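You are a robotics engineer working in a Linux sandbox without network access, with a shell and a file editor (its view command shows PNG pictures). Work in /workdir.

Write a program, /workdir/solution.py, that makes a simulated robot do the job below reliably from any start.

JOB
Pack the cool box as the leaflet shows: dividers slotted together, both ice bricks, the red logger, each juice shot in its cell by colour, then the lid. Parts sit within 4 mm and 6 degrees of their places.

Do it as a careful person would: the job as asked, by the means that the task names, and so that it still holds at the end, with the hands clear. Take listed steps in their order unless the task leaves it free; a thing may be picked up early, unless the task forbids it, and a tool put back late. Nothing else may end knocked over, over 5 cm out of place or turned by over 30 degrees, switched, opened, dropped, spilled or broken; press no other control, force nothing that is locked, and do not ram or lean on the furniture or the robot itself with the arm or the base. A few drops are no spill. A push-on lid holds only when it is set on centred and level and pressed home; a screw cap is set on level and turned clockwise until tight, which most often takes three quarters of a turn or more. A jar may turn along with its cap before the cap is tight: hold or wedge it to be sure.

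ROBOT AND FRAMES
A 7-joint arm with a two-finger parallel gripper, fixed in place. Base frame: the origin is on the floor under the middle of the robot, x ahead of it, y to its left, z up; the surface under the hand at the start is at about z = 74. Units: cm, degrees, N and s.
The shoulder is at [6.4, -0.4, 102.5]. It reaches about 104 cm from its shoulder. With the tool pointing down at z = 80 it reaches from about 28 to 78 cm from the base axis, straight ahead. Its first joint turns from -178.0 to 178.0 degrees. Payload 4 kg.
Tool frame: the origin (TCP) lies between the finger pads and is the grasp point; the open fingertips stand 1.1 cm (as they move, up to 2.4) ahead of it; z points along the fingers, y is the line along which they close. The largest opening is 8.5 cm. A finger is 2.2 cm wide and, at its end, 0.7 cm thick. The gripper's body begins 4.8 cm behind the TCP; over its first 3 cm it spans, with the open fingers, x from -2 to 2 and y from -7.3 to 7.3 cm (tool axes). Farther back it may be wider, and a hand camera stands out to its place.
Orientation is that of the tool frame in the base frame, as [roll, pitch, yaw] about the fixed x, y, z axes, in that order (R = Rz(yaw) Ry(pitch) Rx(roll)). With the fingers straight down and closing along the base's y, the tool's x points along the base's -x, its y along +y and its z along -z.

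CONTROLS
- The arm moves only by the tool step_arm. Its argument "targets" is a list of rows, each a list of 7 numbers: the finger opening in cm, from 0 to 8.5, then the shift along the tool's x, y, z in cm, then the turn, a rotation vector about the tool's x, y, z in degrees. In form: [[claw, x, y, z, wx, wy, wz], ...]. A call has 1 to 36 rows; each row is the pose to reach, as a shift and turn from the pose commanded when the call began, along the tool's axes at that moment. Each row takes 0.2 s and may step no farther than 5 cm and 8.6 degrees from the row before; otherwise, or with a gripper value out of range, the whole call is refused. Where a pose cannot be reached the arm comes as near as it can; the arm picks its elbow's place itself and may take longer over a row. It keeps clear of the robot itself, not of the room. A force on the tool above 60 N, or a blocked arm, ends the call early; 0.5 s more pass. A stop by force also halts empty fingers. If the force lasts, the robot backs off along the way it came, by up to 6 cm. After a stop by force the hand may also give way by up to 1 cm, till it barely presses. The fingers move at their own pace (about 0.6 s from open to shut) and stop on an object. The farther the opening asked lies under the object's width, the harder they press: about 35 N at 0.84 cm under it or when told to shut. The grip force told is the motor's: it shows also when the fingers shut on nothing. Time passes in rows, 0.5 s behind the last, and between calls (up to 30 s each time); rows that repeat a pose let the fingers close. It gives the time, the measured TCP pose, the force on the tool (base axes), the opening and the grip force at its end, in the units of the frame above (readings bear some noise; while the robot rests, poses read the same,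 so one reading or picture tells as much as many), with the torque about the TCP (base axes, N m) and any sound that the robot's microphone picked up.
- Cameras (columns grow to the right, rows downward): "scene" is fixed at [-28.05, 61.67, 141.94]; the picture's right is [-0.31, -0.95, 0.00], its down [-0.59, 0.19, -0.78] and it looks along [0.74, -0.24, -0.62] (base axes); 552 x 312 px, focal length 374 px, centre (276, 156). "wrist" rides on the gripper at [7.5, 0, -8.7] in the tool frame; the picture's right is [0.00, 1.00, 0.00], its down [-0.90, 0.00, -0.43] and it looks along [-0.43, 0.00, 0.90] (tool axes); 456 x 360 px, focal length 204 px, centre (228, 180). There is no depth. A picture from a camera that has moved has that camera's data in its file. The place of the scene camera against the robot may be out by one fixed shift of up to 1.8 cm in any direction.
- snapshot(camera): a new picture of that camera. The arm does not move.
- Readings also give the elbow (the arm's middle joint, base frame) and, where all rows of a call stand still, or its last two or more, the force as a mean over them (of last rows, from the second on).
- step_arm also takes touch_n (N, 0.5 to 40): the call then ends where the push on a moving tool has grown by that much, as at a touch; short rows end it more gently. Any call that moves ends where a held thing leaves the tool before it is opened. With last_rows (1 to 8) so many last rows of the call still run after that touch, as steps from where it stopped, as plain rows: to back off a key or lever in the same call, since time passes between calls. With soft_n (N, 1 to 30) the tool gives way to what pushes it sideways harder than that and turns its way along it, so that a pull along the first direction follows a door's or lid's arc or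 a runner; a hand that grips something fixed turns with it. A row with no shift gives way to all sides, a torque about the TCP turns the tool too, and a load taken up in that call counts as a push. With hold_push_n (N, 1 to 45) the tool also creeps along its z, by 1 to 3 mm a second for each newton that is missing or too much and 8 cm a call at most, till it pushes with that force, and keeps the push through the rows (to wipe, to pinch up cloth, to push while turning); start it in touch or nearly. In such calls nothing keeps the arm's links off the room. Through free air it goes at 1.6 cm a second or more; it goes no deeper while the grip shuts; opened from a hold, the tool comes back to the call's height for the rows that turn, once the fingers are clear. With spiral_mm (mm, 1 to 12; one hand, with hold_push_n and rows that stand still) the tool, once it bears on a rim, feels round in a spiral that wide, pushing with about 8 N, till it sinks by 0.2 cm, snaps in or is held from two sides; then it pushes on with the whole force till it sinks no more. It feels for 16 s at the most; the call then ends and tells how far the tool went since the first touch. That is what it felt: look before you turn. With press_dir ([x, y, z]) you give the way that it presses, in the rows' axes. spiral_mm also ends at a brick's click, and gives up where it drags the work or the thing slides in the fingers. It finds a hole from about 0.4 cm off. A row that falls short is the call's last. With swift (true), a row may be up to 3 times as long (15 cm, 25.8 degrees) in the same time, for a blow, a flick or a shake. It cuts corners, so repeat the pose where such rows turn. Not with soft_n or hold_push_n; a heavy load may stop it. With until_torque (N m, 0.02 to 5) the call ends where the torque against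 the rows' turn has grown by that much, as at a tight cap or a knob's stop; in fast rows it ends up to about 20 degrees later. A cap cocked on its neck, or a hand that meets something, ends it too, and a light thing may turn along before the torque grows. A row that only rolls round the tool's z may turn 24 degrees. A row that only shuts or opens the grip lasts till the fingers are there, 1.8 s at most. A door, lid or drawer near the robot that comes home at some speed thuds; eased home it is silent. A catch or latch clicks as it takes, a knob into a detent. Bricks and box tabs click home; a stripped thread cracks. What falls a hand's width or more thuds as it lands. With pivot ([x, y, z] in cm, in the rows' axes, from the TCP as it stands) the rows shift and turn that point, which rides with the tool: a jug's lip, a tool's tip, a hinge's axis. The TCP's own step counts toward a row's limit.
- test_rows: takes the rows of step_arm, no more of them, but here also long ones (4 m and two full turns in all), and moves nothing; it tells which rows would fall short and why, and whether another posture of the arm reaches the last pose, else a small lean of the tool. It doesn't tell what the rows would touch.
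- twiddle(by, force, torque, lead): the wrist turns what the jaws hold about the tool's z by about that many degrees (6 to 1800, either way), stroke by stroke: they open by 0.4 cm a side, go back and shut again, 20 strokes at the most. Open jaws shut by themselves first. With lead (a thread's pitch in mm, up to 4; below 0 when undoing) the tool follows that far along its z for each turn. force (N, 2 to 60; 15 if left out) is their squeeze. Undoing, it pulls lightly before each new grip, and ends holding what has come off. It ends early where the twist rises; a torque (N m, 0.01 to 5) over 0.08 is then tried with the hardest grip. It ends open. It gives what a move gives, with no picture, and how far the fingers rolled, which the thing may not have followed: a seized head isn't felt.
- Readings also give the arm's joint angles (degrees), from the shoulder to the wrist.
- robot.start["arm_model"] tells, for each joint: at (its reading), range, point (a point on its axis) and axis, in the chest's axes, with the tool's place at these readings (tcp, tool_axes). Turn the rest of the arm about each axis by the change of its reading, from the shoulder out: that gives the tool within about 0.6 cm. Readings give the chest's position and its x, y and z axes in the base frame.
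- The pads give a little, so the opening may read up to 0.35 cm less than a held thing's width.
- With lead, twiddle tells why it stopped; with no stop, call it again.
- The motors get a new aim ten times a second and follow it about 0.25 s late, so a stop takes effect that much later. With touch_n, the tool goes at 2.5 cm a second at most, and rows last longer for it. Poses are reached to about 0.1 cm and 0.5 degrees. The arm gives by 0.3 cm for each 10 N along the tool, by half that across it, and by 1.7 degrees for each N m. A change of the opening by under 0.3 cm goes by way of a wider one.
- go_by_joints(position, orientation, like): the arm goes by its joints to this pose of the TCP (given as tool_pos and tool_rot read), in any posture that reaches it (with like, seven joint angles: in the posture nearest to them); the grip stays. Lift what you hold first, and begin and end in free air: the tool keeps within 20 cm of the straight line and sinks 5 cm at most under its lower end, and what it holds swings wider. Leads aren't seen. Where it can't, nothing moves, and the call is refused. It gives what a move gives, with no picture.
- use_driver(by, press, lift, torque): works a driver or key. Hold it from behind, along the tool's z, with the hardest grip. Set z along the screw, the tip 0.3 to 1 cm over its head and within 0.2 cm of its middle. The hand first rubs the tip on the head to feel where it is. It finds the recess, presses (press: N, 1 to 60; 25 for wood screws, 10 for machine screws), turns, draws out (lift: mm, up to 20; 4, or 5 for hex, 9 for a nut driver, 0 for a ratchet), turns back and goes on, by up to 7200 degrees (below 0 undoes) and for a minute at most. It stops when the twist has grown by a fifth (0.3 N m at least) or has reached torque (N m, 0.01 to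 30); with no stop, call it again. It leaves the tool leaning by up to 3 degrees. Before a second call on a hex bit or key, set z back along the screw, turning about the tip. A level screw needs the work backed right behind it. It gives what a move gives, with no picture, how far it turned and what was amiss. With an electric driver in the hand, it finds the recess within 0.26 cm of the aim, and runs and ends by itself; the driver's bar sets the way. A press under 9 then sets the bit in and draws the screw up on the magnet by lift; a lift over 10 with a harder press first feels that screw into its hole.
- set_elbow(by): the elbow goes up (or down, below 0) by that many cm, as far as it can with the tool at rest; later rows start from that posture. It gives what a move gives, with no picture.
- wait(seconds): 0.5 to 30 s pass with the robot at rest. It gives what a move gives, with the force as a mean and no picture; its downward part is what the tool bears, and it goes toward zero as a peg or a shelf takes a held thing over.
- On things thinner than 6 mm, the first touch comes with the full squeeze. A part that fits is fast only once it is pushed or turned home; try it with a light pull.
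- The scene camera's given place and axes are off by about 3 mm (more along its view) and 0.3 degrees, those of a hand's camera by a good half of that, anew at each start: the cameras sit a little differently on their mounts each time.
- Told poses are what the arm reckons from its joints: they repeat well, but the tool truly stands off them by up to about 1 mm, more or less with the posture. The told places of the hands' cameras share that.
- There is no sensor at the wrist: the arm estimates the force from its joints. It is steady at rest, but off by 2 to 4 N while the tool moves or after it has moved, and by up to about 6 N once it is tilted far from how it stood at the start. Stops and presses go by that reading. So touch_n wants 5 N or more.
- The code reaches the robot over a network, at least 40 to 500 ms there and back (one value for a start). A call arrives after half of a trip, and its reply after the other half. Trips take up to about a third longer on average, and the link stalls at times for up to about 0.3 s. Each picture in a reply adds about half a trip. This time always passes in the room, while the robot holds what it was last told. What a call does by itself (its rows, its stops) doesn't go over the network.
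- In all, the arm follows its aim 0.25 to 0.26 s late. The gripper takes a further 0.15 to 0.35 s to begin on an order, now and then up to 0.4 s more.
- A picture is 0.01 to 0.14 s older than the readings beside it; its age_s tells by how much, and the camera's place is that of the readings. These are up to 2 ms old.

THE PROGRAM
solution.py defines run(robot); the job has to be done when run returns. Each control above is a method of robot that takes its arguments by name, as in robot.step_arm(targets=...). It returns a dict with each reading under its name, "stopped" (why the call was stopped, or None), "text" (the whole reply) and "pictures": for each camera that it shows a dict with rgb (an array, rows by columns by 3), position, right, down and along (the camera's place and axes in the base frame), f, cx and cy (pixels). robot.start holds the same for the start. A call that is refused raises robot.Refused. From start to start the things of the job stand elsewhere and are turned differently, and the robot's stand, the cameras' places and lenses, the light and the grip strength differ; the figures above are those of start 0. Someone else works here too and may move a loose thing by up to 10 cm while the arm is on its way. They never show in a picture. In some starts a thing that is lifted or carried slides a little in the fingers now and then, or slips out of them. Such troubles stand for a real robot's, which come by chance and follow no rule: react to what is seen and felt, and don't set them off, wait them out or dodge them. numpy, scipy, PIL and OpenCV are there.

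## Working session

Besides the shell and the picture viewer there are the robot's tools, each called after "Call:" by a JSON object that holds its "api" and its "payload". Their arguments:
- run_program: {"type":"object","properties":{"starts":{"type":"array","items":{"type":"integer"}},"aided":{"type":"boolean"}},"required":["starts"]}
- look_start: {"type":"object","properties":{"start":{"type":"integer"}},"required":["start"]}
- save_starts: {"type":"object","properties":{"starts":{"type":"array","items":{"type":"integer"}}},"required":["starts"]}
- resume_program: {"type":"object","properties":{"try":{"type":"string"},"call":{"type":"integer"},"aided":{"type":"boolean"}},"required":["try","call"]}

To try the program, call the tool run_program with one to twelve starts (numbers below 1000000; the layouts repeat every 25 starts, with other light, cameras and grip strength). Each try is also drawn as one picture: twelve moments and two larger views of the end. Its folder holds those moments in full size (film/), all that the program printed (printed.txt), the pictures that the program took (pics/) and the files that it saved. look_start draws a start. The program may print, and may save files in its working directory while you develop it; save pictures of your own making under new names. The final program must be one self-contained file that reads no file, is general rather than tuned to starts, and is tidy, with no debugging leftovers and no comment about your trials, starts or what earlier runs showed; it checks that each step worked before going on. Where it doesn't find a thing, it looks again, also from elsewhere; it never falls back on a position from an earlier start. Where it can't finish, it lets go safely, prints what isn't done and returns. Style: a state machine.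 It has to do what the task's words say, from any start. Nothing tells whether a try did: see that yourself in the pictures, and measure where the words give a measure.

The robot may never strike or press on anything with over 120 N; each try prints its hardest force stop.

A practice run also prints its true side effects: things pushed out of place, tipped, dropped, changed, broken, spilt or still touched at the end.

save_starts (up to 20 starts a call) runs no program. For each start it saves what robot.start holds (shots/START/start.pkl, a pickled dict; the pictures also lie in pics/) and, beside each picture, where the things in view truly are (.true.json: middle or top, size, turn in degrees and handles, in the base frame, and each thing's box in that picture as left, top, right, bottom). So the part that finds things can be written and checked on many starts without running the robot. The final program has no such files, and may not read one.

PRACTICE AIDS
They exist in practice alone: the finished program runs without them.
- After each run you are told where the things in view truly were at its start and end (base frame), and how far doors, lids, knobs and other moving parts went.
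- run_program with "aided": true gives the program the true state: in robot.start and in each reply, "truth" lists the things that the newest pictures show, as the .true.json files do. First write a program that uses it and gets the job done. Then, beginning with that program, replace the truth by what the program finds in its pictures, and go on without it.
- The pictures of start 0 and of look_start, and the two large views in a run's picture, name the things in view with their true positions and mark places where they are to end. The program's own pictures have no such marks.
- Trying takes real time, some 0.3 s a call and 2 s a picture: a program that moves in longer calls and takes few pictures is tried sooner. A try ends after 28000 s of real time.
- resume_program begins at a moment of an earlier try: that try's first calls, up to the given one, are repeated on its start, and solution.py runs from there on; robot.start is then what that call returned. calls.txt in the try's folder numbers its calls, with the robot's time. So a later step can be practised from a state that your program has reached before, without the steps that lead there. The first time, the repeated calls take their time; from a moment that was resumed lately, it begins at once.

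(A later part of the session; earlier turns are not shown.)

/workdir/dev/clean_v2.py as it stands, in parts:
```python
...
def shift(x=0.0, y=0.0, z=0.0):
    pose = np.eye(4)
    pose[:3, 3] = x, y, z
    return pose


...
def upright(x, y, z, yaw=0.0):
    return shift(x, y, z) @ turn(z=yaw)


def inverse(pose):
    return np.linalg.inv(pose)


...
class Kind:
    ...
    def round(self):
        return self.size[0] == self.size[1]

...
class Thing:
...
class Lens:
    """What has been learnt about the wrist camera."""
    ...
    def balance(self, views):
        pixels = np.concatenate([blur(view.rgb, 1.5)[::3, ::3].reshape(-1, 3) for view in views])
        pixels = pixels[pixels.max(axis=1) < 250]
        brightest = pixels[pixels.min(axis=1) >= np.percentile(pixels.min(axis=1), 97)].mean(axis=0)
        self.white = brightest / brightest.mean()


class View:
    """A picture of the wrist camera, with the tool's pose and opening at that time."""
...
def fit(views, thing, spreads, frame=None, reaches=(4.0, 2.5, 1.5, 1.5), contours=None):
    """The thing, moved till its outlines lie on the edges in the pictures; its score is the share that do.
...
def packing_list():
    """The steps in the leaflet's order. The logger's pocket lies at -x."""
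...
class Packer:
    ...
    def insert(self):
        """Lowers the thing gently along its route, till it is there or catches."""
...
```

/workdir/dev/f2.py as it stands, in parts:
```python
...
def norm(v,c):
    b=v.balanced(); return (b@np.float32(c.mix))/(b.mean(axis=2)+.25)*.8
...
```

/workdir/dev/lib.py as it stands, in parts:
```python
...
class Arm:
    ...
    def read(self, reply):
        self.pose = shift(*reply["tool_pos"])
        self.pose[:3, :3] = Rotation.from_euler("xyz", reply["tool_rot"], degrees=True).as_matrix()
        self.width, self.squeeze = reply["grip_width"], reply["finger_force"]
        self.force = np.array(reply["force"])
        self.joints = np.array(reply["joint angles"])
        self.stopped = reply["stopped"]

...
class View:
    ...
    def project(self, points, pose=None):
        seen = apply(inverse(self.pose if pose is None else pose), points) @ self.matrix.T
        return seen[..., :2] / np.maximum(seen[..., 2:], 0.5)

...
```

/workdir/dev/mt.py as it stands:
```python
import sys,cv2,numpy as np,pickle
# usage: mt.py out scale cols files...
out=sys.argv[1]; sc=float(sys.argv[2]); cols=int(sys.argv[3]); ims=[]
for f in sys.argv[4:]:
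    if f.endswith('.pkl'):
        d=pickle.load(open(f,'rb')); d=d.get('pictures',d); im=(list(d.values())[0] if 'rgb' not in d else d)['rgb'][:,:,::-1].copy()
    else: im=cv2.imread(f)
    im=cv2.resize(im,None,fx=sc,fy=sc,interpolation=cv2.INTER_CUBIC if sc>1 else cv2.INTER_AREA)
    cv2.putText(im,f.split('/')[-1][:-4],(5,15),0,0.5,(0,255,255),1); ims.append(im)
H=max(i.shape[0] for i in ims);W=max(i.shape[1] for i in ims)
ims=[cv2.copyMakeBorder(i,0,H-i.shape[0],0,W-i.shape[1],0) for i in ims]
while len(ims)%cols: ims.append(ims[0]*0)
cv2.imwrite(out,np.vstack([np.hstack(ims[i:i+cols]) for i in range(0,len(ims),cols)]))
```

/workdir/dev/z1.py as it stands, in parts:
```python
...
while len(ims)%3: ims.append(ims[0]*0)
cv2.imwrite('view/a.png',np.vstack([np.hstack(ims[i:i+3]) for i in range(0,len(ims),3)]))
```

Call:
{"api": "resume_program", "payload": {"try": "059_start1020", "call": 354, "aided": true}}

```text
start 1020: the program ran to its end; ended at 644 s after 22 calls; force stops 0; side effects: none; picture: runs/067_start1020/film.png
truly, at the start (base frame, cm): white cool box middle [60.2, 45.6, 79.7], turned 38.0 degrees; white foam lid middle [42.7, 63.7, 76.1], turned -37.0 degrees; long card divider middle [28.1, 54.0, 77.9], turned -57.0 degrees; short card divider middle [22.0, 56.8, 77.9], turned -57.0 degrees; short card divider middle [28.2, 47.2, 77.9], turned -57.0 degrees; short card divider middle [19.0, 54.9, 77.9], turned -57.0 degrees; red temperature logger middle [41.9, 37.9, 78.1], turned -163.0 degrees; blue ice brick middle [74.5, 24.4, 78.8], turned -44.0 degrees; blue ice brick middle [78.6, 28.7, 78.8], turned -44.0 degrees; orange juice shot middle [67.3, 21.1, 78.6], turned -44.0 degrees; green juice shot middle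 [58.2, 19.8, 78.6], turned -7.0 degrees; green juice shot middle [71.3, 17.2, 78.6], turned 30.0 degrees; orange juice shot middle [75.1, 0.3, 78.2], turned 140.0 degrees; purple juice shot middle [62.3, 15.9, 78.6], turned 104.0 degrees; orange juice shot middle [66.3, 12.0, 78.6], turned 141.0 degrees; orange juice shot middle [64.3, 27.8, 78.6], turned -129.0 degrees
truly, at the end (base frame, cm): white cool box middle [60.3, 45.8, 79.7], turned 38.0 degrees; white foam lid middle [42.7, 63.7, 76.1], turned -37.0 degrees; long card divider middle [61.4, 46.6, 78.7], turned -142.0 degrees; short card divider middle [57.9, 43.9, 78.7], turned -53.0 degrees; short card divider middle [64.9, 49.2, 78.7], turned 128.0 degrees; short card divider middle [61.4, 46.6, 78.7], turned 128.0 degrees; red temperature logger middle [53.1, 40.2, 79.7], turned 127.0 degrees; blue ice brick middle [64.9, 41.9, 80.0], turned -142.0 degrees; blue ice brick middle [57.7, 51.2, 80.0], turned 38.0 degrees; orange juice shot middle [58.2, 47.1, 79.8], turned -20.0 degrees; green juice shot middle [64.5, 46.2, 79.8], turned 15.0 degrees; green juice shot middle [61.1, 43.5, 79.8], turned 52.0 degrees; orange juice shot middle [61.7, 49.7, 79.8], turned 178.0 degrees; purple juice shot middle [54.8, 44.5, 79.8], turned 126.0 degrees; orange juice shot middle [68.0, 48.9, 79.8], turned 163.0 degrees; orange juice shot middle [57.4, 40.8, 79.8], turned -122.0 degrees
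measured 14 missing [10] worst cm (0.21, 7) worst deg (1, 6)
```

Call:
{"api": "resume_program", "payload": {"try": "059_start1021", "call": 367, "aided": true}}

```text
start 1021: the program ran to its end; ended at 746 s after 22 calls; force stops 0; side effects: none; picture: runs/068_start1021/film.png
truly, at the start (base frame, cm): white cool box middle [58.4, 4.1, 79.7], turned -10.0 degrees; white foam lid middle [67.9, 31.3, 76.1], turned -82.0 degrees; long card divider middle [46.6, 27.8, 77.9], turned -91.0 degrees; short card divider middle [43.1, 33.6, 77.9], turned -91.0 degrees; short card divider middle [42.9, 22.2, 77.9], turned -91.0 degrees; short card divider middle [39.5, 33.6, 77.9], turned -91.0 degrees; red temperature logger middle [40.2, 23.0, 78.9], turned 74.0 degrees; blue ice brick middle [59.8, -20.2, 78.8], turned -90.0 degrees; blue ice brick middle [65.8, -20.2, 78.8], turned -90.0 degrees; orange juice shot middle [52.4, -17.4, 78.6], turned -90.0 degrees; green juice shot middle [40.0, -0.4, 78.2], turned -160.0 degrees; green juice shot middle [52.4, -23.0, 78.6], turned -16.0 degrees; orange juice shot middle [40.3, -33.7, 78.2], turned -17.0 degrees; purple juice shot middle [45.2, -17.4, 78.6], turned 58.0 degrees; orange juice shot middle [46.1, -25.1, 78.6], turned -40.0 degrees; orange juice shot middle [53.0, -10.6, 78.6], turned -102.0 degrees
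truly, at the end (base frame, cm): white cool box middle [58.5, 4.2, 79.7], turned -10.0 degrees; white foam lid middle [67.9, 31.3, 76.1], turned -82.0 degrees; long card divider middle [59.9, 4.0, 78.7], turned 170.0 degrees; short card divider middle [64.1, 3.3, 78.7], turned -98.0 degrees; short card divider middle [55.6, 4.7, 78.7], turned -100.0 degrees; short card divider middle [59.8, 4.0, 78.7], turned -100.0 degrees; red temperature logger middle [49.6, 5.7, 79.7], turned 81.0 degrees; blue ice brick middle [60.8, 9.8, 80.0], turned -9.0 degrees; blue ice brick middle [58.8, -1.8, 80.0], turned -10.0 degrees; orange juice shot middle [58.1, 6.6, 79.8], turned 4.0 degrees; green juice shot middle [61.6, 1.5, 79.8], turned -20.0 degrees; green juice shot middle [57.4, 2.2, 79.8], turned 93.0 degrees; orange juice shot middle [52.9, 2.9, 79.8], turned 18.0 degrees; purple juice shot middle [53.8, 7.3, 79.8], turned 92.0 degrees; orange juice shot middle [62.3, 5.9, 79.8], turned 70.0 degrees; orange juice shot middle [65.9, 0.7, 79.8], turned -96.0 degrees
measured 14 missing [10] worst cm (0.17, 12) worst deg (2, 2)
```

Call:
{"api": "resume_program", "payload": {"try": "059_start1022", "call": 352, "aided": true}}

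```text
start 1022: the program ran to its end; ended at 794 s after 22 calls; force stops 0; side effects: none; picture: runs/069_start1022/film.png
truly, at the start (base frame, cm): white cool box middle [40.8, 48.5, 79.7], turned -131.0 degrees; white foam lid middle [30.8, 74.6, 76.1], turned -148.0 degrees; long card divider middle [12.9, 62.4, 77.9], turned -44.0 degrees; short card divider middle [6.3, 63.8, 77.9], turned -44.0 degrees; short card divider middle [14.5, 55.9, 77.9], turned -44.0 degrees; short card divider middle [3.8, 61.2, 77.9], turned -44.0 degrees; red temperature logger middle [21.8, 49.7, 78.1], turned -50.0 degrees; blue ice brick middle [60.1, 31.5, 78.8], turned -45.0 degrees; blue ice brick middle [64.3, 35.8, 78.8], turned -45.0 degrees; orange juice shot middle [52.9, 28.3, 78.6], turned -45.0 degrees; green juice shot middle [42.3, 26.6, 78.6], turned 71.0 degrees; green juice shot middle [56.9, 24.3, 78.6], turned 29.0 degrees; orange juice shot middle [63.8, 11.6, 78.2], turned -114.0 degrees; purple juice shot middle [46.5, 13.9, 78.2], turned 145.0 degrees; orange juice shot middle [51.8, 19.2, 78.6], turned 140.0 degrees; orange juice shot middle [48.2, 32.5, 78.6], turned 46.0 degrees
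truly, at the end (base frame, cm): white cool box middle [40.7, 48.3, 79.7], turned -131.0 degrees; white foam lid middle [30.8, 74.6, 76.1], turned -148.0 degrees; long card divider middle [39.9, 47.3, 78.7], turned -131.0 degrees; short card divider middle [39.9, 47.3, 78.7], turned -41.0 degrees; short card divider middle [42.8, 50.6, 78.7], turned -40.0 degrees; short card divider middle [37.0, 44.0, 78.7], turned -41.0 degrees; red temperature logger middle [46.7, 55.1, 79.7], turned -42.0 degrees; blue ice brick middle [35.5, 51.3, 80.0], turned 49.0 degrees; blue ice brick middle [44.3, 43.4, 80.0], turned 49.0 degrees; orange juice shot middle [40.1, 44.1, 79.8], turned 63.0 degrees; green juice shot middle [36.8, 47.0, 79.8], turned 179.0 degrees; green juice shot middle [39.6, 50.4, 79.8], turned 137.0 degrees; orange juice shot middle [42.6, 53.7, 79.8], turned -78.0 degrees; purple juice shot middle [37.2, 41.0, 79.8], turned -166.0 degrees; orange juice shot middle [43.0, 47.4, 79.8], turned -111.0 degrees; orange juice shot middle [33.8, 43.9, 79.8], turned 50.0 degrees
measured 14 missing [7] worst cm (0.18, 13) worst deg (1, 6)
```

Call:
{"api": "resume_program", "payload": {"try": "059_start1023", "call": 365, "aided": true}}

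```text
start 1023: the program ran to its end; ended at 782 s after 10 calls; force stops 0; side effects: none; picture: runs/070_start1023/film.png
truly, at the start (base frame, cm): white cool box middle [46.2, 44.1, 79.7], turned 51.0 degrees; white foam lid middle [31.0, 67.3, 76.1], turned 88.0 degrees; long card divider middle [13.8, 55.8, 77.9], turned -49.0 degrees; short card divider middle [7.4, 57.8, 77.9], turned -49.0 degrees; short card divider middle [14.8, 49.2, 77.9], turned -49.0 degrees; short card divider middle [4.7, 55.5, 77.9], turned -49.0 degrees; red temperature logger middle [23.8, 42.5, 78.1], turned -50.0 degrees; blue ice brick middle [60.1, 24.5, 78.8], turned -45.0 degrees; blue ice brick middle [64.3, 28.7, 78.8], turned -45.0 degrees; orange juice shot middle [52.9, 21.2, 78.6], turned -45.0 degrees; green juice shot middle [40.9, 12.1, 78.2], turned 44.0 degrees; green juice shot middle [56.9, 17.3, 78.6], turned 29.0 degrees; orange juice shot middle [60.3, 5.0, 78.2], turned -127.0 degrees; purple juice shot middle [47.8, 16.1, 78.6], turned 103.0 degrees; orange juice shot middle [45.4, 7.4, 78.2], turned 129.0 degrees; orange juice shot middle [48.9, 25.2, 78.6], turned 177.0 degrees
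truly, at the end (base frame, cm): white cool box middle [46.3, 44.3, 79.7], turned 52.0 degrees; white foam lid middle [31.0, 67.3, 76.1], turned 88.0 degrees; long card divider middle [47.1, 45.4, 78.7], turned -128.0 degrees; short card divider middle [47.1, 45.3, 78.7], turned 142.0 degrees; short card divider middle [44.4, 42.0, 78.7], turned 142.0 degrees; short card divider middle [49.9, 48.8, 78.7], turned 142.0 degrees; red temperature logger middle [40.7, 37.1, 79.7], turned -39.0 degrees; blue ice brick middle [42.5, 49.0, 80.0], turned 52.0 degrees; blue ice brick middle [51.7, 41.6, 80.0], turned -128.0 degrees; green juice shot middle [47.6, 42.3, 79.8], turned -8.0 degrees; green juice shot middle [50.2, 45.7, 79.8], turned -25.0 degrees; orange juice shot middle [46.7, 48.4, 79.8], turned -165.0 degrees; purple juice shot middle [49.6, 52.0, 79.8], turned 139.0 degrees; orange juice shot middle [52.9, 49.1, 79.8], turned 135.0 degrees; orange juice shot middle [44.8, 38.8, 79.8], turned -162.0 degrees; purple juice shot middle [41.3, 41.6, 79.8], turned 103.0 degrees
measured 15 missing [] worst cm (0.23, 10) worst deg (1, 6)
```

```bash
cd /workdir; cp dev/clean_v2.py solution.py; cmp solution.py runs/059_start1023/solution.py && echo restored
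cat > dev/z3.py <<'E'
import sys,glob,json,cv2,numpy as np
sys.path.insert(0,'/workdir/dev')
import clean_v2 as L
BOX={1014:(58.4,50.6,46),1015:(50.2,35.4,44),1016:(44.5,55.4,48),1017:(59.2,47.1,60),1018:(39.6,40.9,133),1019:(54.7,37.9,47),1020:(60.3,45.8,38),1021:(58.5,4.2,-10),1022:(40.7,48.3,-131),1023:(46.3,44.3,52)}
def load(f,lens):
    j=json.load(open(f)); j['rgb']=cv2.imread(f[:-4]+'png')[:,:,::-1]
    cam=L.shift(*j['position']); cam[:3,:3]=np.array([j['right'],j['down'],j['along']]).T
    m=L.shift(7.5,0,-8.65); m[:3,:3]=np.array([[0,1,0],[-.9026,0,-.4305],[-.4305,0,.9026]]).T
    return L.View(lens,j,cam@L.inverse(m),8.5)
for s,(x,y,yaw) in BOX.items():
    run=f'runs/059_start{s}'; fs=sorted(glob.glob(run+'/pics/*_wrist.json')); z=[json.load(open(f))['position'][2]-74 for f in fs]
    k=[i for i in range(1,len(z)) if all(abs(z[j]-31)<.25 for j in (i-1,i))][-1]
    lens=L.Lens(); V=[load(f,lens) for f in fs[k-1:k+1]]; lens.balance(V); B=L.upright(x,y,85.4,yaw); D=[]
    for q in L.packing_list()[7:15]:
        t=L.fit(V,L.Thing(q.kind,B@q.place),[.3,.3,.5,0,0,0],reaches=(4,2.5,1.5,1.5)); D.append((L.inverse(B@q.place)@t.pose)[:3,3])
    D=np.array(D); d=D-np.median(D,0)
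    seq=''.join('S' if h>45 else 'B' if abs(h-32)<.2 else 'c' if abs(h-31)<.25 or abs(h-35)<.25 else ' L' if abs(h-28.5)<.2 else '.' for h in z[1:])
    print(s,'purple shots cm',np.linalg.norm(d[[0,3]],axis=1).round(2),'|',seq)
E
python3 dev/z3.py
```

```text
restored
1014 purple shots cm [0.21 0.27] | SSSSSBBB L..cc L. Lcc L. Lcc L..cc L..cc.cc L..cc.cc L..cc L..cc L...Bcc L....c. L..cc L..cc L..cc L..cc L..cc L..cc
1015 purple shots cm [0.13 0.31] | SSSSSBBB L..cc L..cc L..cc L..cc L.Bcc L.Bcc L..cc L..cc L..cc L..cc L..cc L..cc L..cc L..cc L..cc L..cc
1016 purple shots cm [0.16 0.25] | SSSSSBBB L..cc L..cc L..cc L..cc L.Bcc L..cc L..cc L..cc L..cc L..cc L..cc L..cc L..cc L..cc L..cc L..cc
1017 purple shots cm [0.05 0.27] | SSSSSBBB L..cc L....cc L....cc L..cc L..cc L..cc L..cc L..cc L..cc L..cc L..cc L..cc L..cc L..cc L..cc L..cc
1018 purple shots cm [0.16 0.69] | SSSSSBBB L..cc L..cc L..cc L..cc L.Bcc L.Bcc L..cc L..cc L..cc L..cc L..cc L..cc L..cc L..cc L..cc L. L..cc
1019 purple shots cm [0.07 0.28] | SSSSBBB L..cc L..cc L..cc L..cc L..cc L.Bcc L..cc L..cc L..cc L..cc L..cc L..cc L..cc L..cc L..cc L. L L..cc
1020 purple shots cm [0.18 0.19] | SSSSSBBB L..cc L..cc L. Lcc L..cc L..cc L..cc L..cc L..cc L..cc L..cc L..cc L..cc L..cc L..cc L..cc L..cc
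1021 purple shots cm [0.17 0.28] | SSSSSSSBBB L..cc L..cc L..ccSSSSSB L..cc L.Bcc L.Bcc L..cc L..cc L..cc L..cc L..cc L..cc L..cc L..cc L..cc L..cc
1022 purple shots cm [0.2  0.16] | SSSSSBBB L..cc L..cc L..cc L..cc L.Bcc L.Bcc L..cc L..cc L..cc L..cc L..cc L..cc L..cc L..cc L..cc L..cc
1023 purple shots cm [0.17 0.31] | SSSSSBBB L..cc L..cc L..ccSSSSB L..cc L.Bcc L.Bcc L..cc L..cc L..cc L..cc L..cc L..cc L.Bcc L..cc L..cc L..cc
```

```bash
cd /workdir; cat > dev/z4.py <<'E'
exec(open('dev/z3.py').read().split('for s,(x,y,yaw)')[0])
tiles=[]
for s,(x,y,yaw) in BOX.items():
    run=f'runs/059_start{s}'; fs=sorted(glob.glob(run+'/pics/*_wrist.json')); z=[json.load(open(f))['position'][2]-74 for f in fs]
    ks=[i for i in range(len(z)) if abs(z[i]-31)<.25][-10:]      # looks into the box from the last back-row shot on
    lens=L.Lens(); V=[load(fs[k],lens) for k in ks]; lens.balance(V); B=L.upright(x,y,85.4,yaw); D=[]; sc=[]
    for q in L.packing_list()[7:11]:
        t=L.fit(V,L.Thing(q.kind,B@q.place),[.3,.3,.5,0,0,0],reaches=(4,2.5,1.5,1.5)); D.append((L.inverse(B@q.place)@t.pose)[:3,3]); sc.append(round(t.score,2))
    D=np.array(D); d=D-D[1:3].mean(0)
    print(s,'purple offsets',d[0].round(2),d[3].round(2),'cm',np.linalg.norm(d[[0,3]],axis=1).round(2),sc)
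    if s==1018:
        c=(B@L.packing_list()[10].place)[:3,3]
        for v,k in list(zip(V,ks))[-6:]:
            p=v.project(c[None])[0]; im=cv2.getRectSubPix(v.rgb[:,:,::-1].astype(np.uint8).copy(),(90,90),tuple(map(float,p))); im=cv2.resize(im,None,fx=4,fy=4,interpolation=cv2.INTER_CUBIC)
            cv2.drawMarker(im,(180,180),(255,255,255),cv2.MARKER_CROSS,15,1); cv2.putText(im,fs[k][-14:-11],(5,18),0,.6,(0,255,255),2); tiles.append(im)
cv2.imwrite('view/a.png',np.vstack([np.hstack(tiles[:3]),np.hstack(tiles[3:])]))
E
python3 dev/z4.py
```

```text
1014 purple offsets [ 0.12 -0.03 -0.13] [ 0.1   0.02 -0.19] cm [0.18 0.22] [np.float64(0.65), np.float64(0.76), np.float64(0.69), np.float64(0.56)]
1015 purple offsets [ 0.05 -0.04 -0.09] [ 0.08 -0.02 -0.11] cm [0.11 0.14] [np.float64(0.66), np.float64(0.72), np.float64(0.7), np.float64(0.65)]
1016 purple offsets [ 0.14  0.09 -0.05] [ 0.03  0.01 -0.16] cm [0.17 0.17] [np.float64(0.67), np.float64(0.73), np.float64(0.71), np.float64(0.6)]
1017 purple offsets [-0.01  0.02 -0.05] [ 0.02  0.11 -0.17] cm [0.05 0.2 ] [np.float64(0.65), np.float64(0.74), np.float64(0.73), np.float64(0.64)]
1018 purple offsets [ 0.13  0.12 -0.14] [ 0.1   0.01 -0.17] cm [0.22 0.19] [np.float64(0.66), np.float64(0.71), np.float64(0.69), np.float64(0.59)]
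1019 purple offsets [-0.07  0.11 -0.08] [ 0.14  0.01 -0.14] cm [0.15 0.2 ] [np.float64(0.66), np.float64(0.73), np.float64(0.69), np.float64(0.64)]
1020 purple offsets [ 0.11  0.11 -0.09] [-0.04 -0.09 -0.13] cm [0.18 0.17] [np.float64(0.68), np.float64(0.76), np.float64(0.67), np.float64(0.63)]
1021 purple offsets [ 0.08 -0.07 -0.11] [-0.2  -0.   -0.16] cm [0.16 0.25] [np.float64(0.63), np.float64(0.71), np.float64(0.66), np.float64(0.56)]
1022 purple offsets [-0.09 -0.03 -0.16] [-0.12 -0.07 -0.1 ] cm [0.18 0.17] [np.float64(0.55), np.float64(0.65), np.float64(0.65), np.float64(0.48)]
1023 purple offsets [ 0.04  0.13 -0.11] [ 0.13  0.   -0.17] cm [0.17 0.22] [np.float64(0.61), np.float64(0.72), np.float64(0.65), np.float64(0.59)]
```

View /workdir/view/a.png

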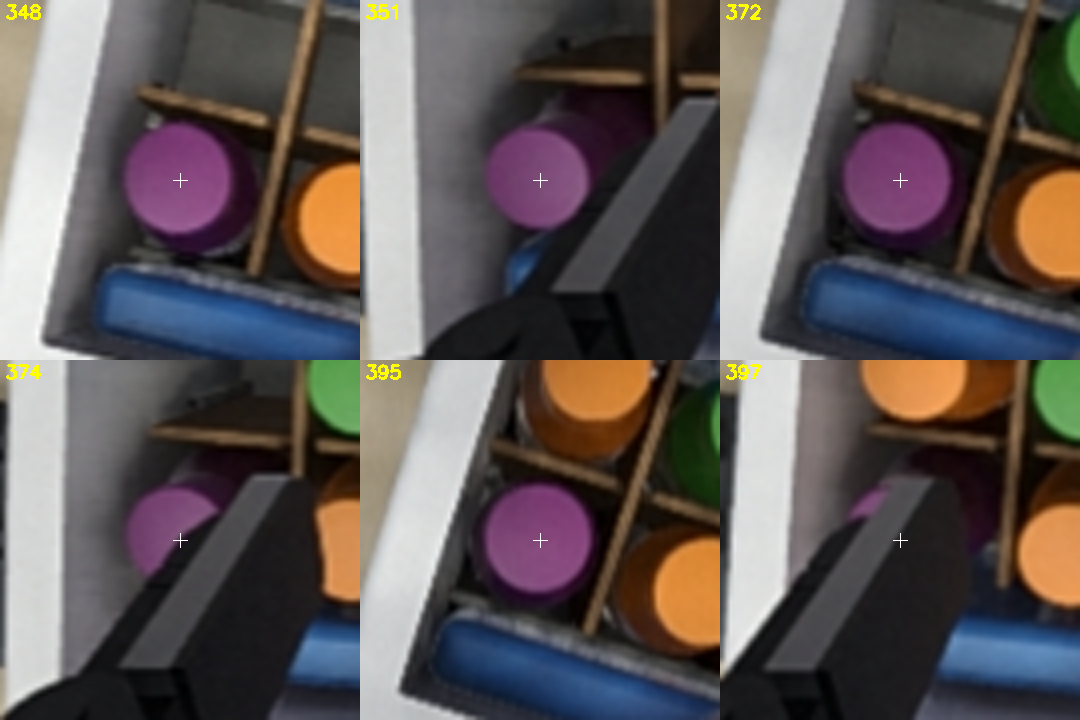

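```bash
cd /workdir; python3 - <<'E'
import glob,subprocess
def pics(s): return sorted(glob.glob(f'runs/059_start{s}/pics/*_wrist.png'))
a=pics(1014); n=len(a)
sel=a[n-30-14:n-30+1]
print([f[-13:-10] for f in sel])
sel+=pics(1018)[-7:-2]+pics(1019)[-8:-3]
subprocess.run(['python3','dev/mt.py','view/a.png','0.62','5',*sel])
E
for s in 1018 1019; do echo $s; tail -44 runs/059_start$s/calls.txt | awk '{printf "%s:%s%s ", $1, $2, ($4=="snapshot"?"*":"")}'; echo; done; echo 1014; sed -n 205,292p runs/059_start1014/calls.txt | awk '{printf "%s:%s%s ", $1, $2, ($4=="snapshot"?"*":"")}'
```

```text
['277', '280', '288', '291', '297', '307', '309', '311', '314', '322', '325', '331', '341', '343', '345']
1018
348:632.2 349:635.4 350:635.5* 351:637.6 352:637.7* 353:640.5 354:640.6* 355:644.7 356:647.9 357:648.0* 358:650.0 359:653.6 360:655.6 361:657.3 362:660.4 363:663.6 364:663.7* 365:668.2 366:672.2 367:672.4* 368:674.2 369:677.8 370:679.8 371:681.7 372:687.9 373:688.0* 374:689.3 375:697.1 376:698.5 377:700.3 378:702.4 379:703.5 380:704.8 381:706.0 382:707.2 383:708.4 384:709.2 385:710.4 386:711.8 387:716.0 388:716.1* 389:718.1 390:718.2* 391:722.2 
1019
353:678.9 354:679.1* 355:682.4 356:682.6* 357:687.1 358:689.2 359:689.4* 360:691.5 361:695.2 362:697.3 363:698.8 364:700.3 365:702.6 366:703.7 367:705.8 368:706.0* 369:710.3 370:712.2 371:712.4* 372:716.8 373:718.7 374:718.9* 375:721.1 376:724.7 377:726.9 378:728.8 379:732.9 380:733.0* 381:734.5 382:743.1 383:744.8 384:746.7 385:749.1 386:750.4 387:751.7 388:753.0 389:753.9 390:755.2 391:756.7 392:758.4 393:758.6* 394:760.8 395:761.0* 396:765.1 
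1014
205:408.3 206:413.2 207:414.7 208:416.3 209:417.7 210:419.8 211:419.9* 212:422.1 213:422.2* 214:425.2 215:425.3* 216:427.4 217:429.1 218:429.2* 219:431.3 220:433.9 221:436.2 222:438.0 223:443.5 224:443.7* 225:445.0 226:447.5 227:449.6 228:454.6 229:455.9 230:457.4 231:459.4 232:461.1 233:461.2* 234:463.6 235:463.8* 236:467.1 237:467.3* 238:468.8 239:470.6 240:470.8* 241:472.4 242:474.2 243:476.5 244:478.0 245:480.2 246:481.9 247:482.1* 248:483.7 249:485.8 250:485.9* 251:488.1 252:489.9 253:491.9 254:493.7 255:498.6 256:498.7* 257:500.0 258:502.5 259:504.6 260:509.6 261:510.9 262:512.3 263:513.6 264:515.3 265:515.4* 266:517.6 267:517.8* 268:521.0 269:521.1* 270:522.5 271:524.3 272:524.5* 273:525.9 274:527.9 275:530.0 276:531.9 277:534.1 278:536.0 279:536.2* 280:537.8 281:539.7 282:539.9* 283:542.0 284:544.0 285:546.0 286:547.8 287:553.5 288:553.7* 289:554.9 290:557.3 291:559.4 292:564.6 
```

View /workdir/view/a.png

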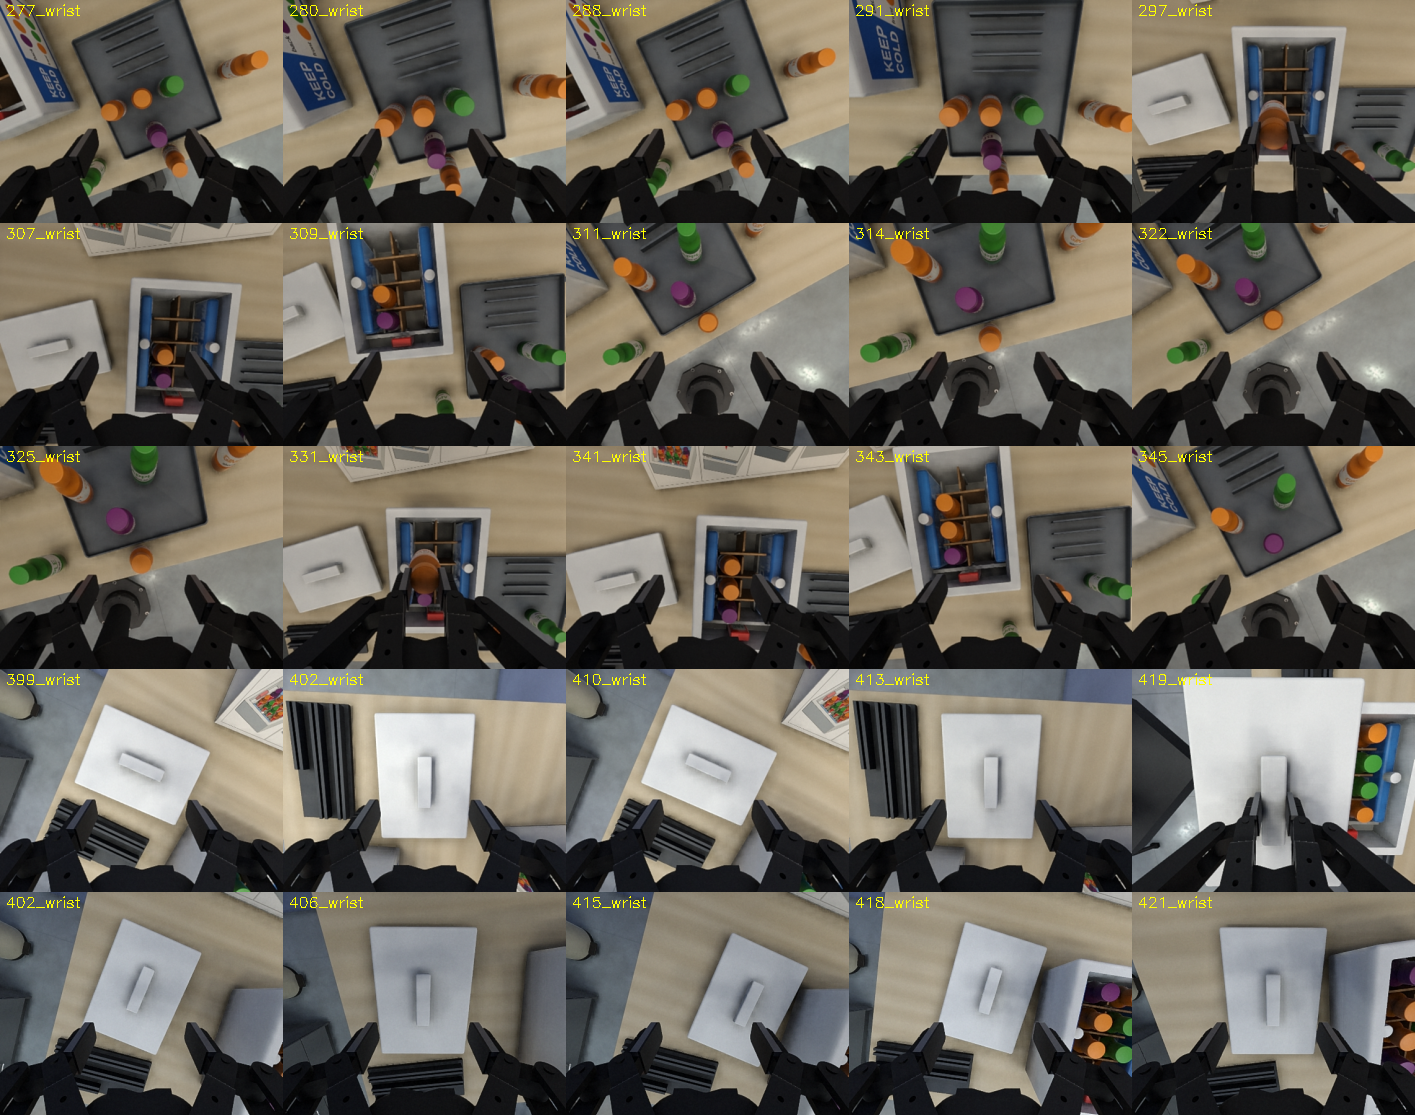

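Call:
{"api": "run_program", "payload": {"starts": [1024]}}

```text
start 1024: the program ran to its end; ended at 719 s after 395 calls; force stops 0; side effects: none; picture: runs/071_start1024/film.png
truly, at the start (base frame, cm): white cool box middle [46.2, 43.4, 79.7], turned 44.0 degrees; white foam lid middle [32.4, 66.5, 76.1], turned 121.0 degrees; long card divider middle [16.2, 53.2, 77.9], turned -65.0 degrees; short card divider middle [10.6, 56.8, 77.9], turned -65.0 degrees; short card divider middle [15.4, 46.5, 77.9], turned -65.0 degrees; short card divider middle [7.3, 55.3, 77.9], turned -65.0 degrees; red temperature logger middle [33.0, 34.4, 78.1], turned 172.0 degrees; blue ice brick middle [60.1, 24.5, 78.8], turned -45.0 degrees; blue ice brick middle [64.3, 28.7, 78.8], turned -45.0 degrees; orange juice shot middle [52.9, 21.2, 78.6], turned -45.0 degrees; green juice shot middle [32.7, 22.7, 78.2], turned -14.0 degrees; green juice shot middle [56.9, 17.3, 78.6], turned 29.0 degrees; orange juice shot middle [67.4, 6.4, 78.2], turned -128.0 degrees; purple juice shot middle [46.6, 14.6, 78.6], turned -142.0 degrees; orange juice shot middle [46.5, 6.4, 78.2], turned -143.0 degrees; orange juice shot middle [48.9, 25.2, 78.6], turned 177.0 degrees
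truly, at the end (base frame, cm): white cool box middle [46.4, 43.7, 79.7], turned 44.0 degrees; white foam lid middle [46.4, 43.6, 86.8], turned 44.0 degrees; grey cold tray middle [56.7, 21.1, 74.8], turned -45.0 degrees
The cool box is packed and shut.
```

```bash
cd /workdir; cat > dev/z5.py <<'E'
exec(open('dev/z3.py').read().split('for s,(x,y,yaw)')[0])
run='runs/071_start1024'; fs=sorted(glob.glob(run+'/pics/*_wrist.json')); z=[json.load(open(f))['position'][2]-74 for f in fs]
print(''.join('S' if h>45 else 'B' if abs(h-32)<.2 else 'c' if abs(h-31)<.25 or abs(h-35)<.25 else ' L' if abs(h-28.5)<.2 else '.' for h in z[1:]))
calls=[int(l.split()[0]) for l in open(run+'/calls.txt') if 'snapshot' in l]; o=len(fs)-len(calls)
k=[i for i in range(1,len(z)) if all(abs(z[j]-31)<.25 for j in (i-1,i))][-1]; print('resume at',calls[k-o]-1)
ks=[i for i in range(len(z)) if abs(z[i]-31)<.25][-10:]
lens=L.Lens(); V=[load(fs[k],lens) for k in ks]; lens.balance(V); B=L.upright(46.35,43.6,85.4,44); D=[]
for q in L.packing_list()[7:11]:
    t=L.fit(V,L.Thing(q.kind,B@q.place),[.3,.3,.5,0,0,0],reaches=(4,2.5,1.5,1.5)); D.append((L.inverse(B@q.place)@t.pose)[:3,3])
D=np.array(D); d=D-D[1:3].mean(0); print('purple cm',np.linalg.norm(d[[0,3]],axis=1).round(2))
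E
python3 dev/z5.py; cp dev/probe.py solution.py
```

```text
SSSSSSBBB L..cc L..cc L..ccSSSSB L..cc L.Bcc L.Bcc L..cc L..cc L..cc L..cc L..cc L..cc L..cc L..cc L..cc L..cc
resume at 366
purple cm [0.19 0.27]
```

View /workdir/runs/071_start1024/film.png

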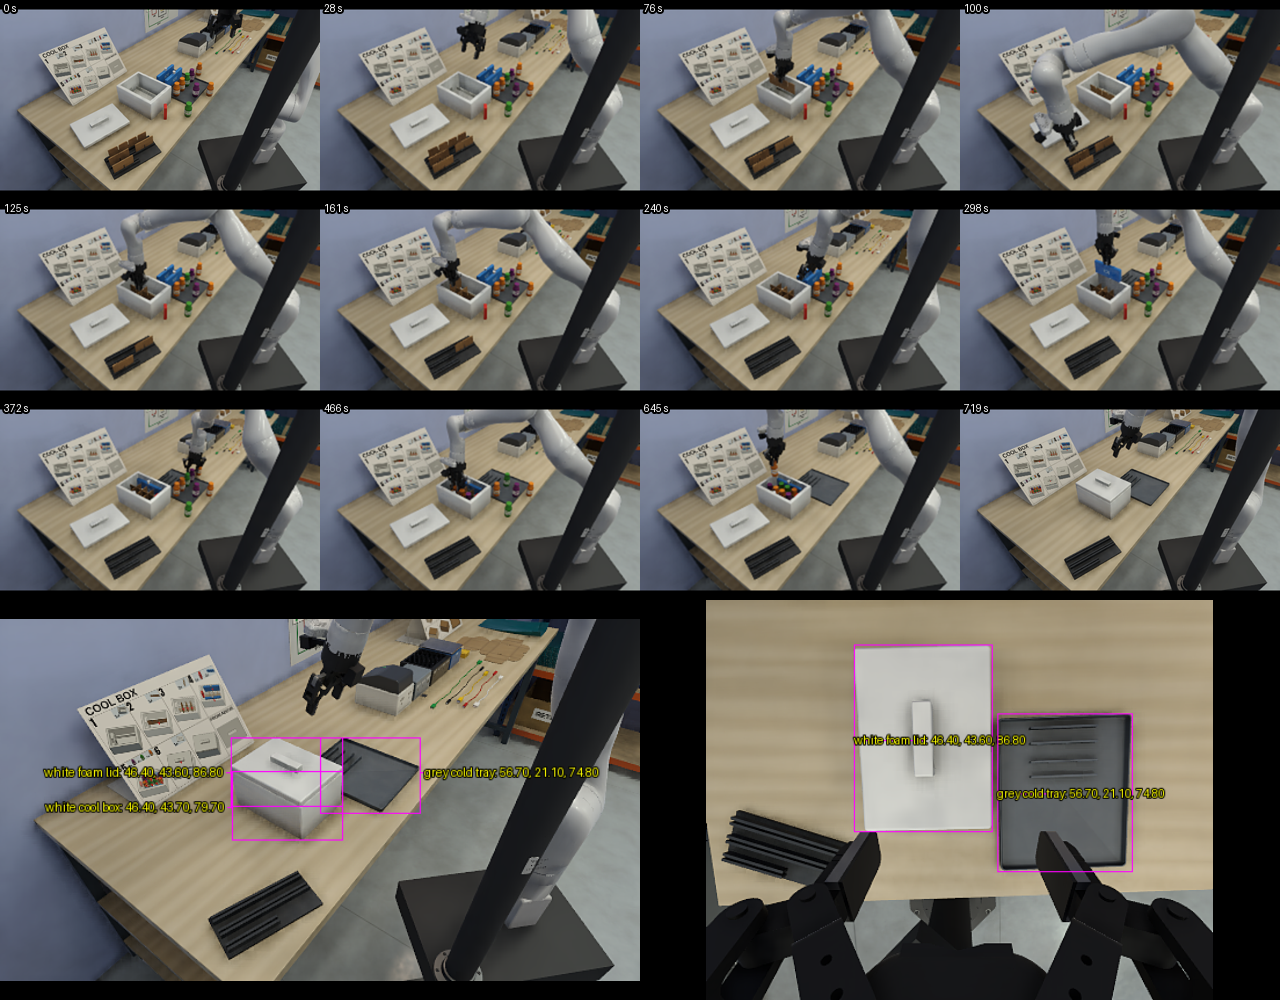

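Call:
{"api": "resume_program", "payload": {"try": "071_start1024", "call": 366, "aided": true}}

```text
start 1024: the program ran to its end; ended at 682 s after 22 calls; force stops 0; side effects: none; picture: runs/072_start1024/film.png
truly, at the start (base frame, cm): white cool box middle [46.2, 43.4, 79.7], turned 44.0 degrees; white foam lid middle [32.4, 66.5, 76.1], turned 121.0 degrees; long card divider middle [16.2, 53.2, 77.9], turned -65.0 degrees; short card divider middle [10.6, 56.8, 77.9], turned -65.0 degrees; short card divider middle [15.4, 46.5, 77.9], turned -65.0 degrees; short card divider middle [7.3, 55.3, 77.9], turned -65.0 degrees; red temperature logger middle [33.0, 34.4, 78.1], turned 172.0 degrees; blue ice brick middle [60.1, 24.5, 78.8], turned -45.0 degrees; blue ice brick middle [64.3, 28.7, 78.8], turned -45.0 degrees; orange juice shot middle [52.9, 21.2, 78.6], turned -45.0 degrees; green juice shot middle [32.7, 22.7, 78.2], turned -14.0 degrees; green juice shot middle [56.9, 17.3, 78.6], turned 29.0 degrees; orange juice shot middle [67.4, 6.4, 78.2], turned -128.0 degrees; purple juice shot middle [46.6, 14.6, 78.6], turned -142.0 degrees; orange juice shot middle [46.5, 6.4, 78.2], turned -143.0 degrees; orange juice shot middle [48.9, 25.2, 78.6], turned 177.0 degrees
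truly, at the end (base frame, cm): white cool box middle [46.3, 43.6, 79.7], turned 44.0 degrees; white foam lid middle [32.4, 66.5, 76.1], turned 121.0 degrees; long card divider middle [47.3, 44.5, 78.7], turned -136.0 degrees; short card divider middle [47.3, 44.5, 78.7], turned -46.0 degrees; short card divider middle [44.2, 41.4, 78.7], turned -46.0 degrees; short card divider middle [50.5, 47.5, 78.7], turned -46.0 degrees; red temperature logger middle [39.8, 37.3, 79.7], turned -46.0 degrees; blue ice brick middle [43.2, 48.7, 80.0], turned 44.0 degrees; blue ice brick middle [51.3, 40.3, 80.0], turned -136.0 degrees; orange juice shot middle [44.1, 44.6, 79.8], turned 58.0 degrees; green juice shot middle [47.1, 41.4, 79.8], turned 76.0 degrees; green juice shot middle [50.4, 44.3, 79.8], turned 147.0 degrees; orange juice shot middle [47.4, 47.6, 79.8], turned 7.0 degrees; purple juice shot middle [50.5, 50.7, 79.8], turned -99.0 degrees; orange juice shot middle [53.4, 47.4, 79.8], turned -144.0 degrees; orange juice shot middle [44.1, 38.3, 79.8], turned -169.0 degrees
measured 14 missing [7] worst cm (0.17, 14) worst deg (0, 14)
```

```bash
cd /workdir; cp dev/clean_v2.py solution.py; cmp solution.py runs/071_start1024/solution.py && cmp solution.py runs/058_start1000/solution.py && echo "solution.py is byte-identical to the file of the 25 unaided tries"
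mkdir -p /tmp/alone && cp solution.py /tmp/alone/ && (cd /tmp/alone && python3 -c "import solution; print(callable(solution.run), len(solution.packing_list()))")
grep -nE "truth|pickle|open\(|sys\.|/workdir|TODO|debug|trial" solution.py; grep -n "print(\|  # \|^# " solution.py | cut -c1-150
```

```text
solution.py is byte-identical to the file of the 25 unaided tries
True 16
19:# ------------------------------------------------------------------ geometry
91:# ------------------------------------------------------------------ the arm
211:            # The rows count from the commanded pose, which is never told: long free moves keep its reckoning true.
255:# ------------------------------------------------------------------ the hand's shape
260:# Edges of one open finger and of the palm as the camera sees them (tool frame), the dark side on the right.
301:# ------------------------------------------------------------------ the things
304:FLOOR, RIM = 1.6, 11.4               # heights of the box over the table
305:RIBS = 2.2                           # and of the rack in which the dividers stand
306:INNER = 10.085, 6.985                # half the length and width of the box's inside
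307:WALLS = np.array([10.9, 7.8, 0.0])   # how far the middles of its walls are from its own
308:MIDDLE, PITCH = 1.3, 4.35            # where the middle of the dividers is along the box, and how far apart they are
382:    foot: tuple        # how far over the table it stands, and by how much that varies
383:    faces: tuple       # its level upper faces, by which it is searched for
384:    contours: tuple    # the slabs whose outlines show sharply
385:    solids: tuple      # its bulk
386:    held: tuple = ()   # further outlines that show when it is in the fingers
387:    gaps: tuple = ()   # points without its colour, which tell its top from its bottom when it lies
388:    double: "Kind" = None   # a kind that can be mistaken for it
513:# ------------------------------------------------------------------ pictures
532:        self.error = np.eye(4)                # how it truly sits
533:        self.white = np.ones(3, np.float32)   # the colour in which it shows white
534:        self.rim = OPENING                    # where it shows the inner edge of the box's rim in this light
600:# ------------------------------------------------------------------ searching
660:# ------------------------------------------------------------------ fitting outlines
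812:# ------------------------------------------------------------------ the packing list
819:    width: float       # of the thing between the fingers
820:    opening: float     # with which the fingers come down on it
821:    loose: float       # and with which they let go
822:    grasps: list       # (cost, pose of the tool in the thing's frame)
823:    route: tuple       # (x, y, z) of the thing from its place, from over the rim down
824:    gate: float        # the height of the narrowest passage, about which the thing may lean
825:    nudges: tuple      # (x, y, yaw) by which it is tried again where it catches
826:    play: tuple        # how far it may shift and turn in the fingers
827:    doubt: float = 0.0            # a smaller slide in the fingers can't be told from the picture's own error
828:    seated: float = 1.0           # from this height over its place it settles by itself, or under a push
829:    limits: tuple = (0.35, 0.45)  # how far beside, and how far over, its place it may be seen
848:OVER = RIM - FLOOR + 2.0   # a route begins this high over the thing's place
908:# ------------------------------------------------------------------ choosing grasps
957:# ------------------------------------------------------------------ righting what has fallen over
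959:WIDE = 4.4    # the opening with which the fingers go round the edge of a divider that lies on the rim
960:LEVER = 6.0   # and with which they tip a propped divider level
985:        # The fingers are held more level than the card, so that the lower one gets down beside its edge.
992:        # They come slanting from its top, so that they can turn it upright.
1021:# ------------------------------------------------------------------ the state machine
1023:CLEAR = TABLE + 18.5        # the empty hand travels with its TCP this high
1024:HOVER = TABLE + 14.9        # and waits this high over what it is to take
1025:CARRIED = TABLE + 14.8      # a small thing is carried with its lowest corner this high
1026:LIKELY, SURE = 0.25, 0.33   # the least score of a search that is worth a closer look, and that is believed
1027:TRIES = 12                  # so many setbacks are borne in one step
1077:        self.things = []        # what stands outside the box
1078:        self.thing = None       # the one in work, as it stood
1079:        self.views = []         # the latest views of it
1080:        self.planned = None     # the tool's pose in that thing's frame, as chosen
1081:        self.grasp = None       # and as measured
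1082:        self.width = 0.0        # of the thing between the fingers
1083:        self.tries = 0          # setbacks in this step
1084:        self.failed = []        # the tool's poses in this step at which the fingers got nothing
1085:        self.catches = 0        # how often the held thing caught on its way in
1086:        self.pressed = False    # whether the lid has been pressed home since it was last taken
1097:            print(f"{state.name} was broken off: {trouble}")
1136:    # ---- moving and looking
1218:    # ---- carrying
1315:    # ---- the states
1439:            self.box = before   # the little that shows beside the lid only tells that the box has stayed
1599:            print("Not done:", ", ".join(step.kind.name for step in self.steps))
1601:            print("The cool box is packed and shut.")
```

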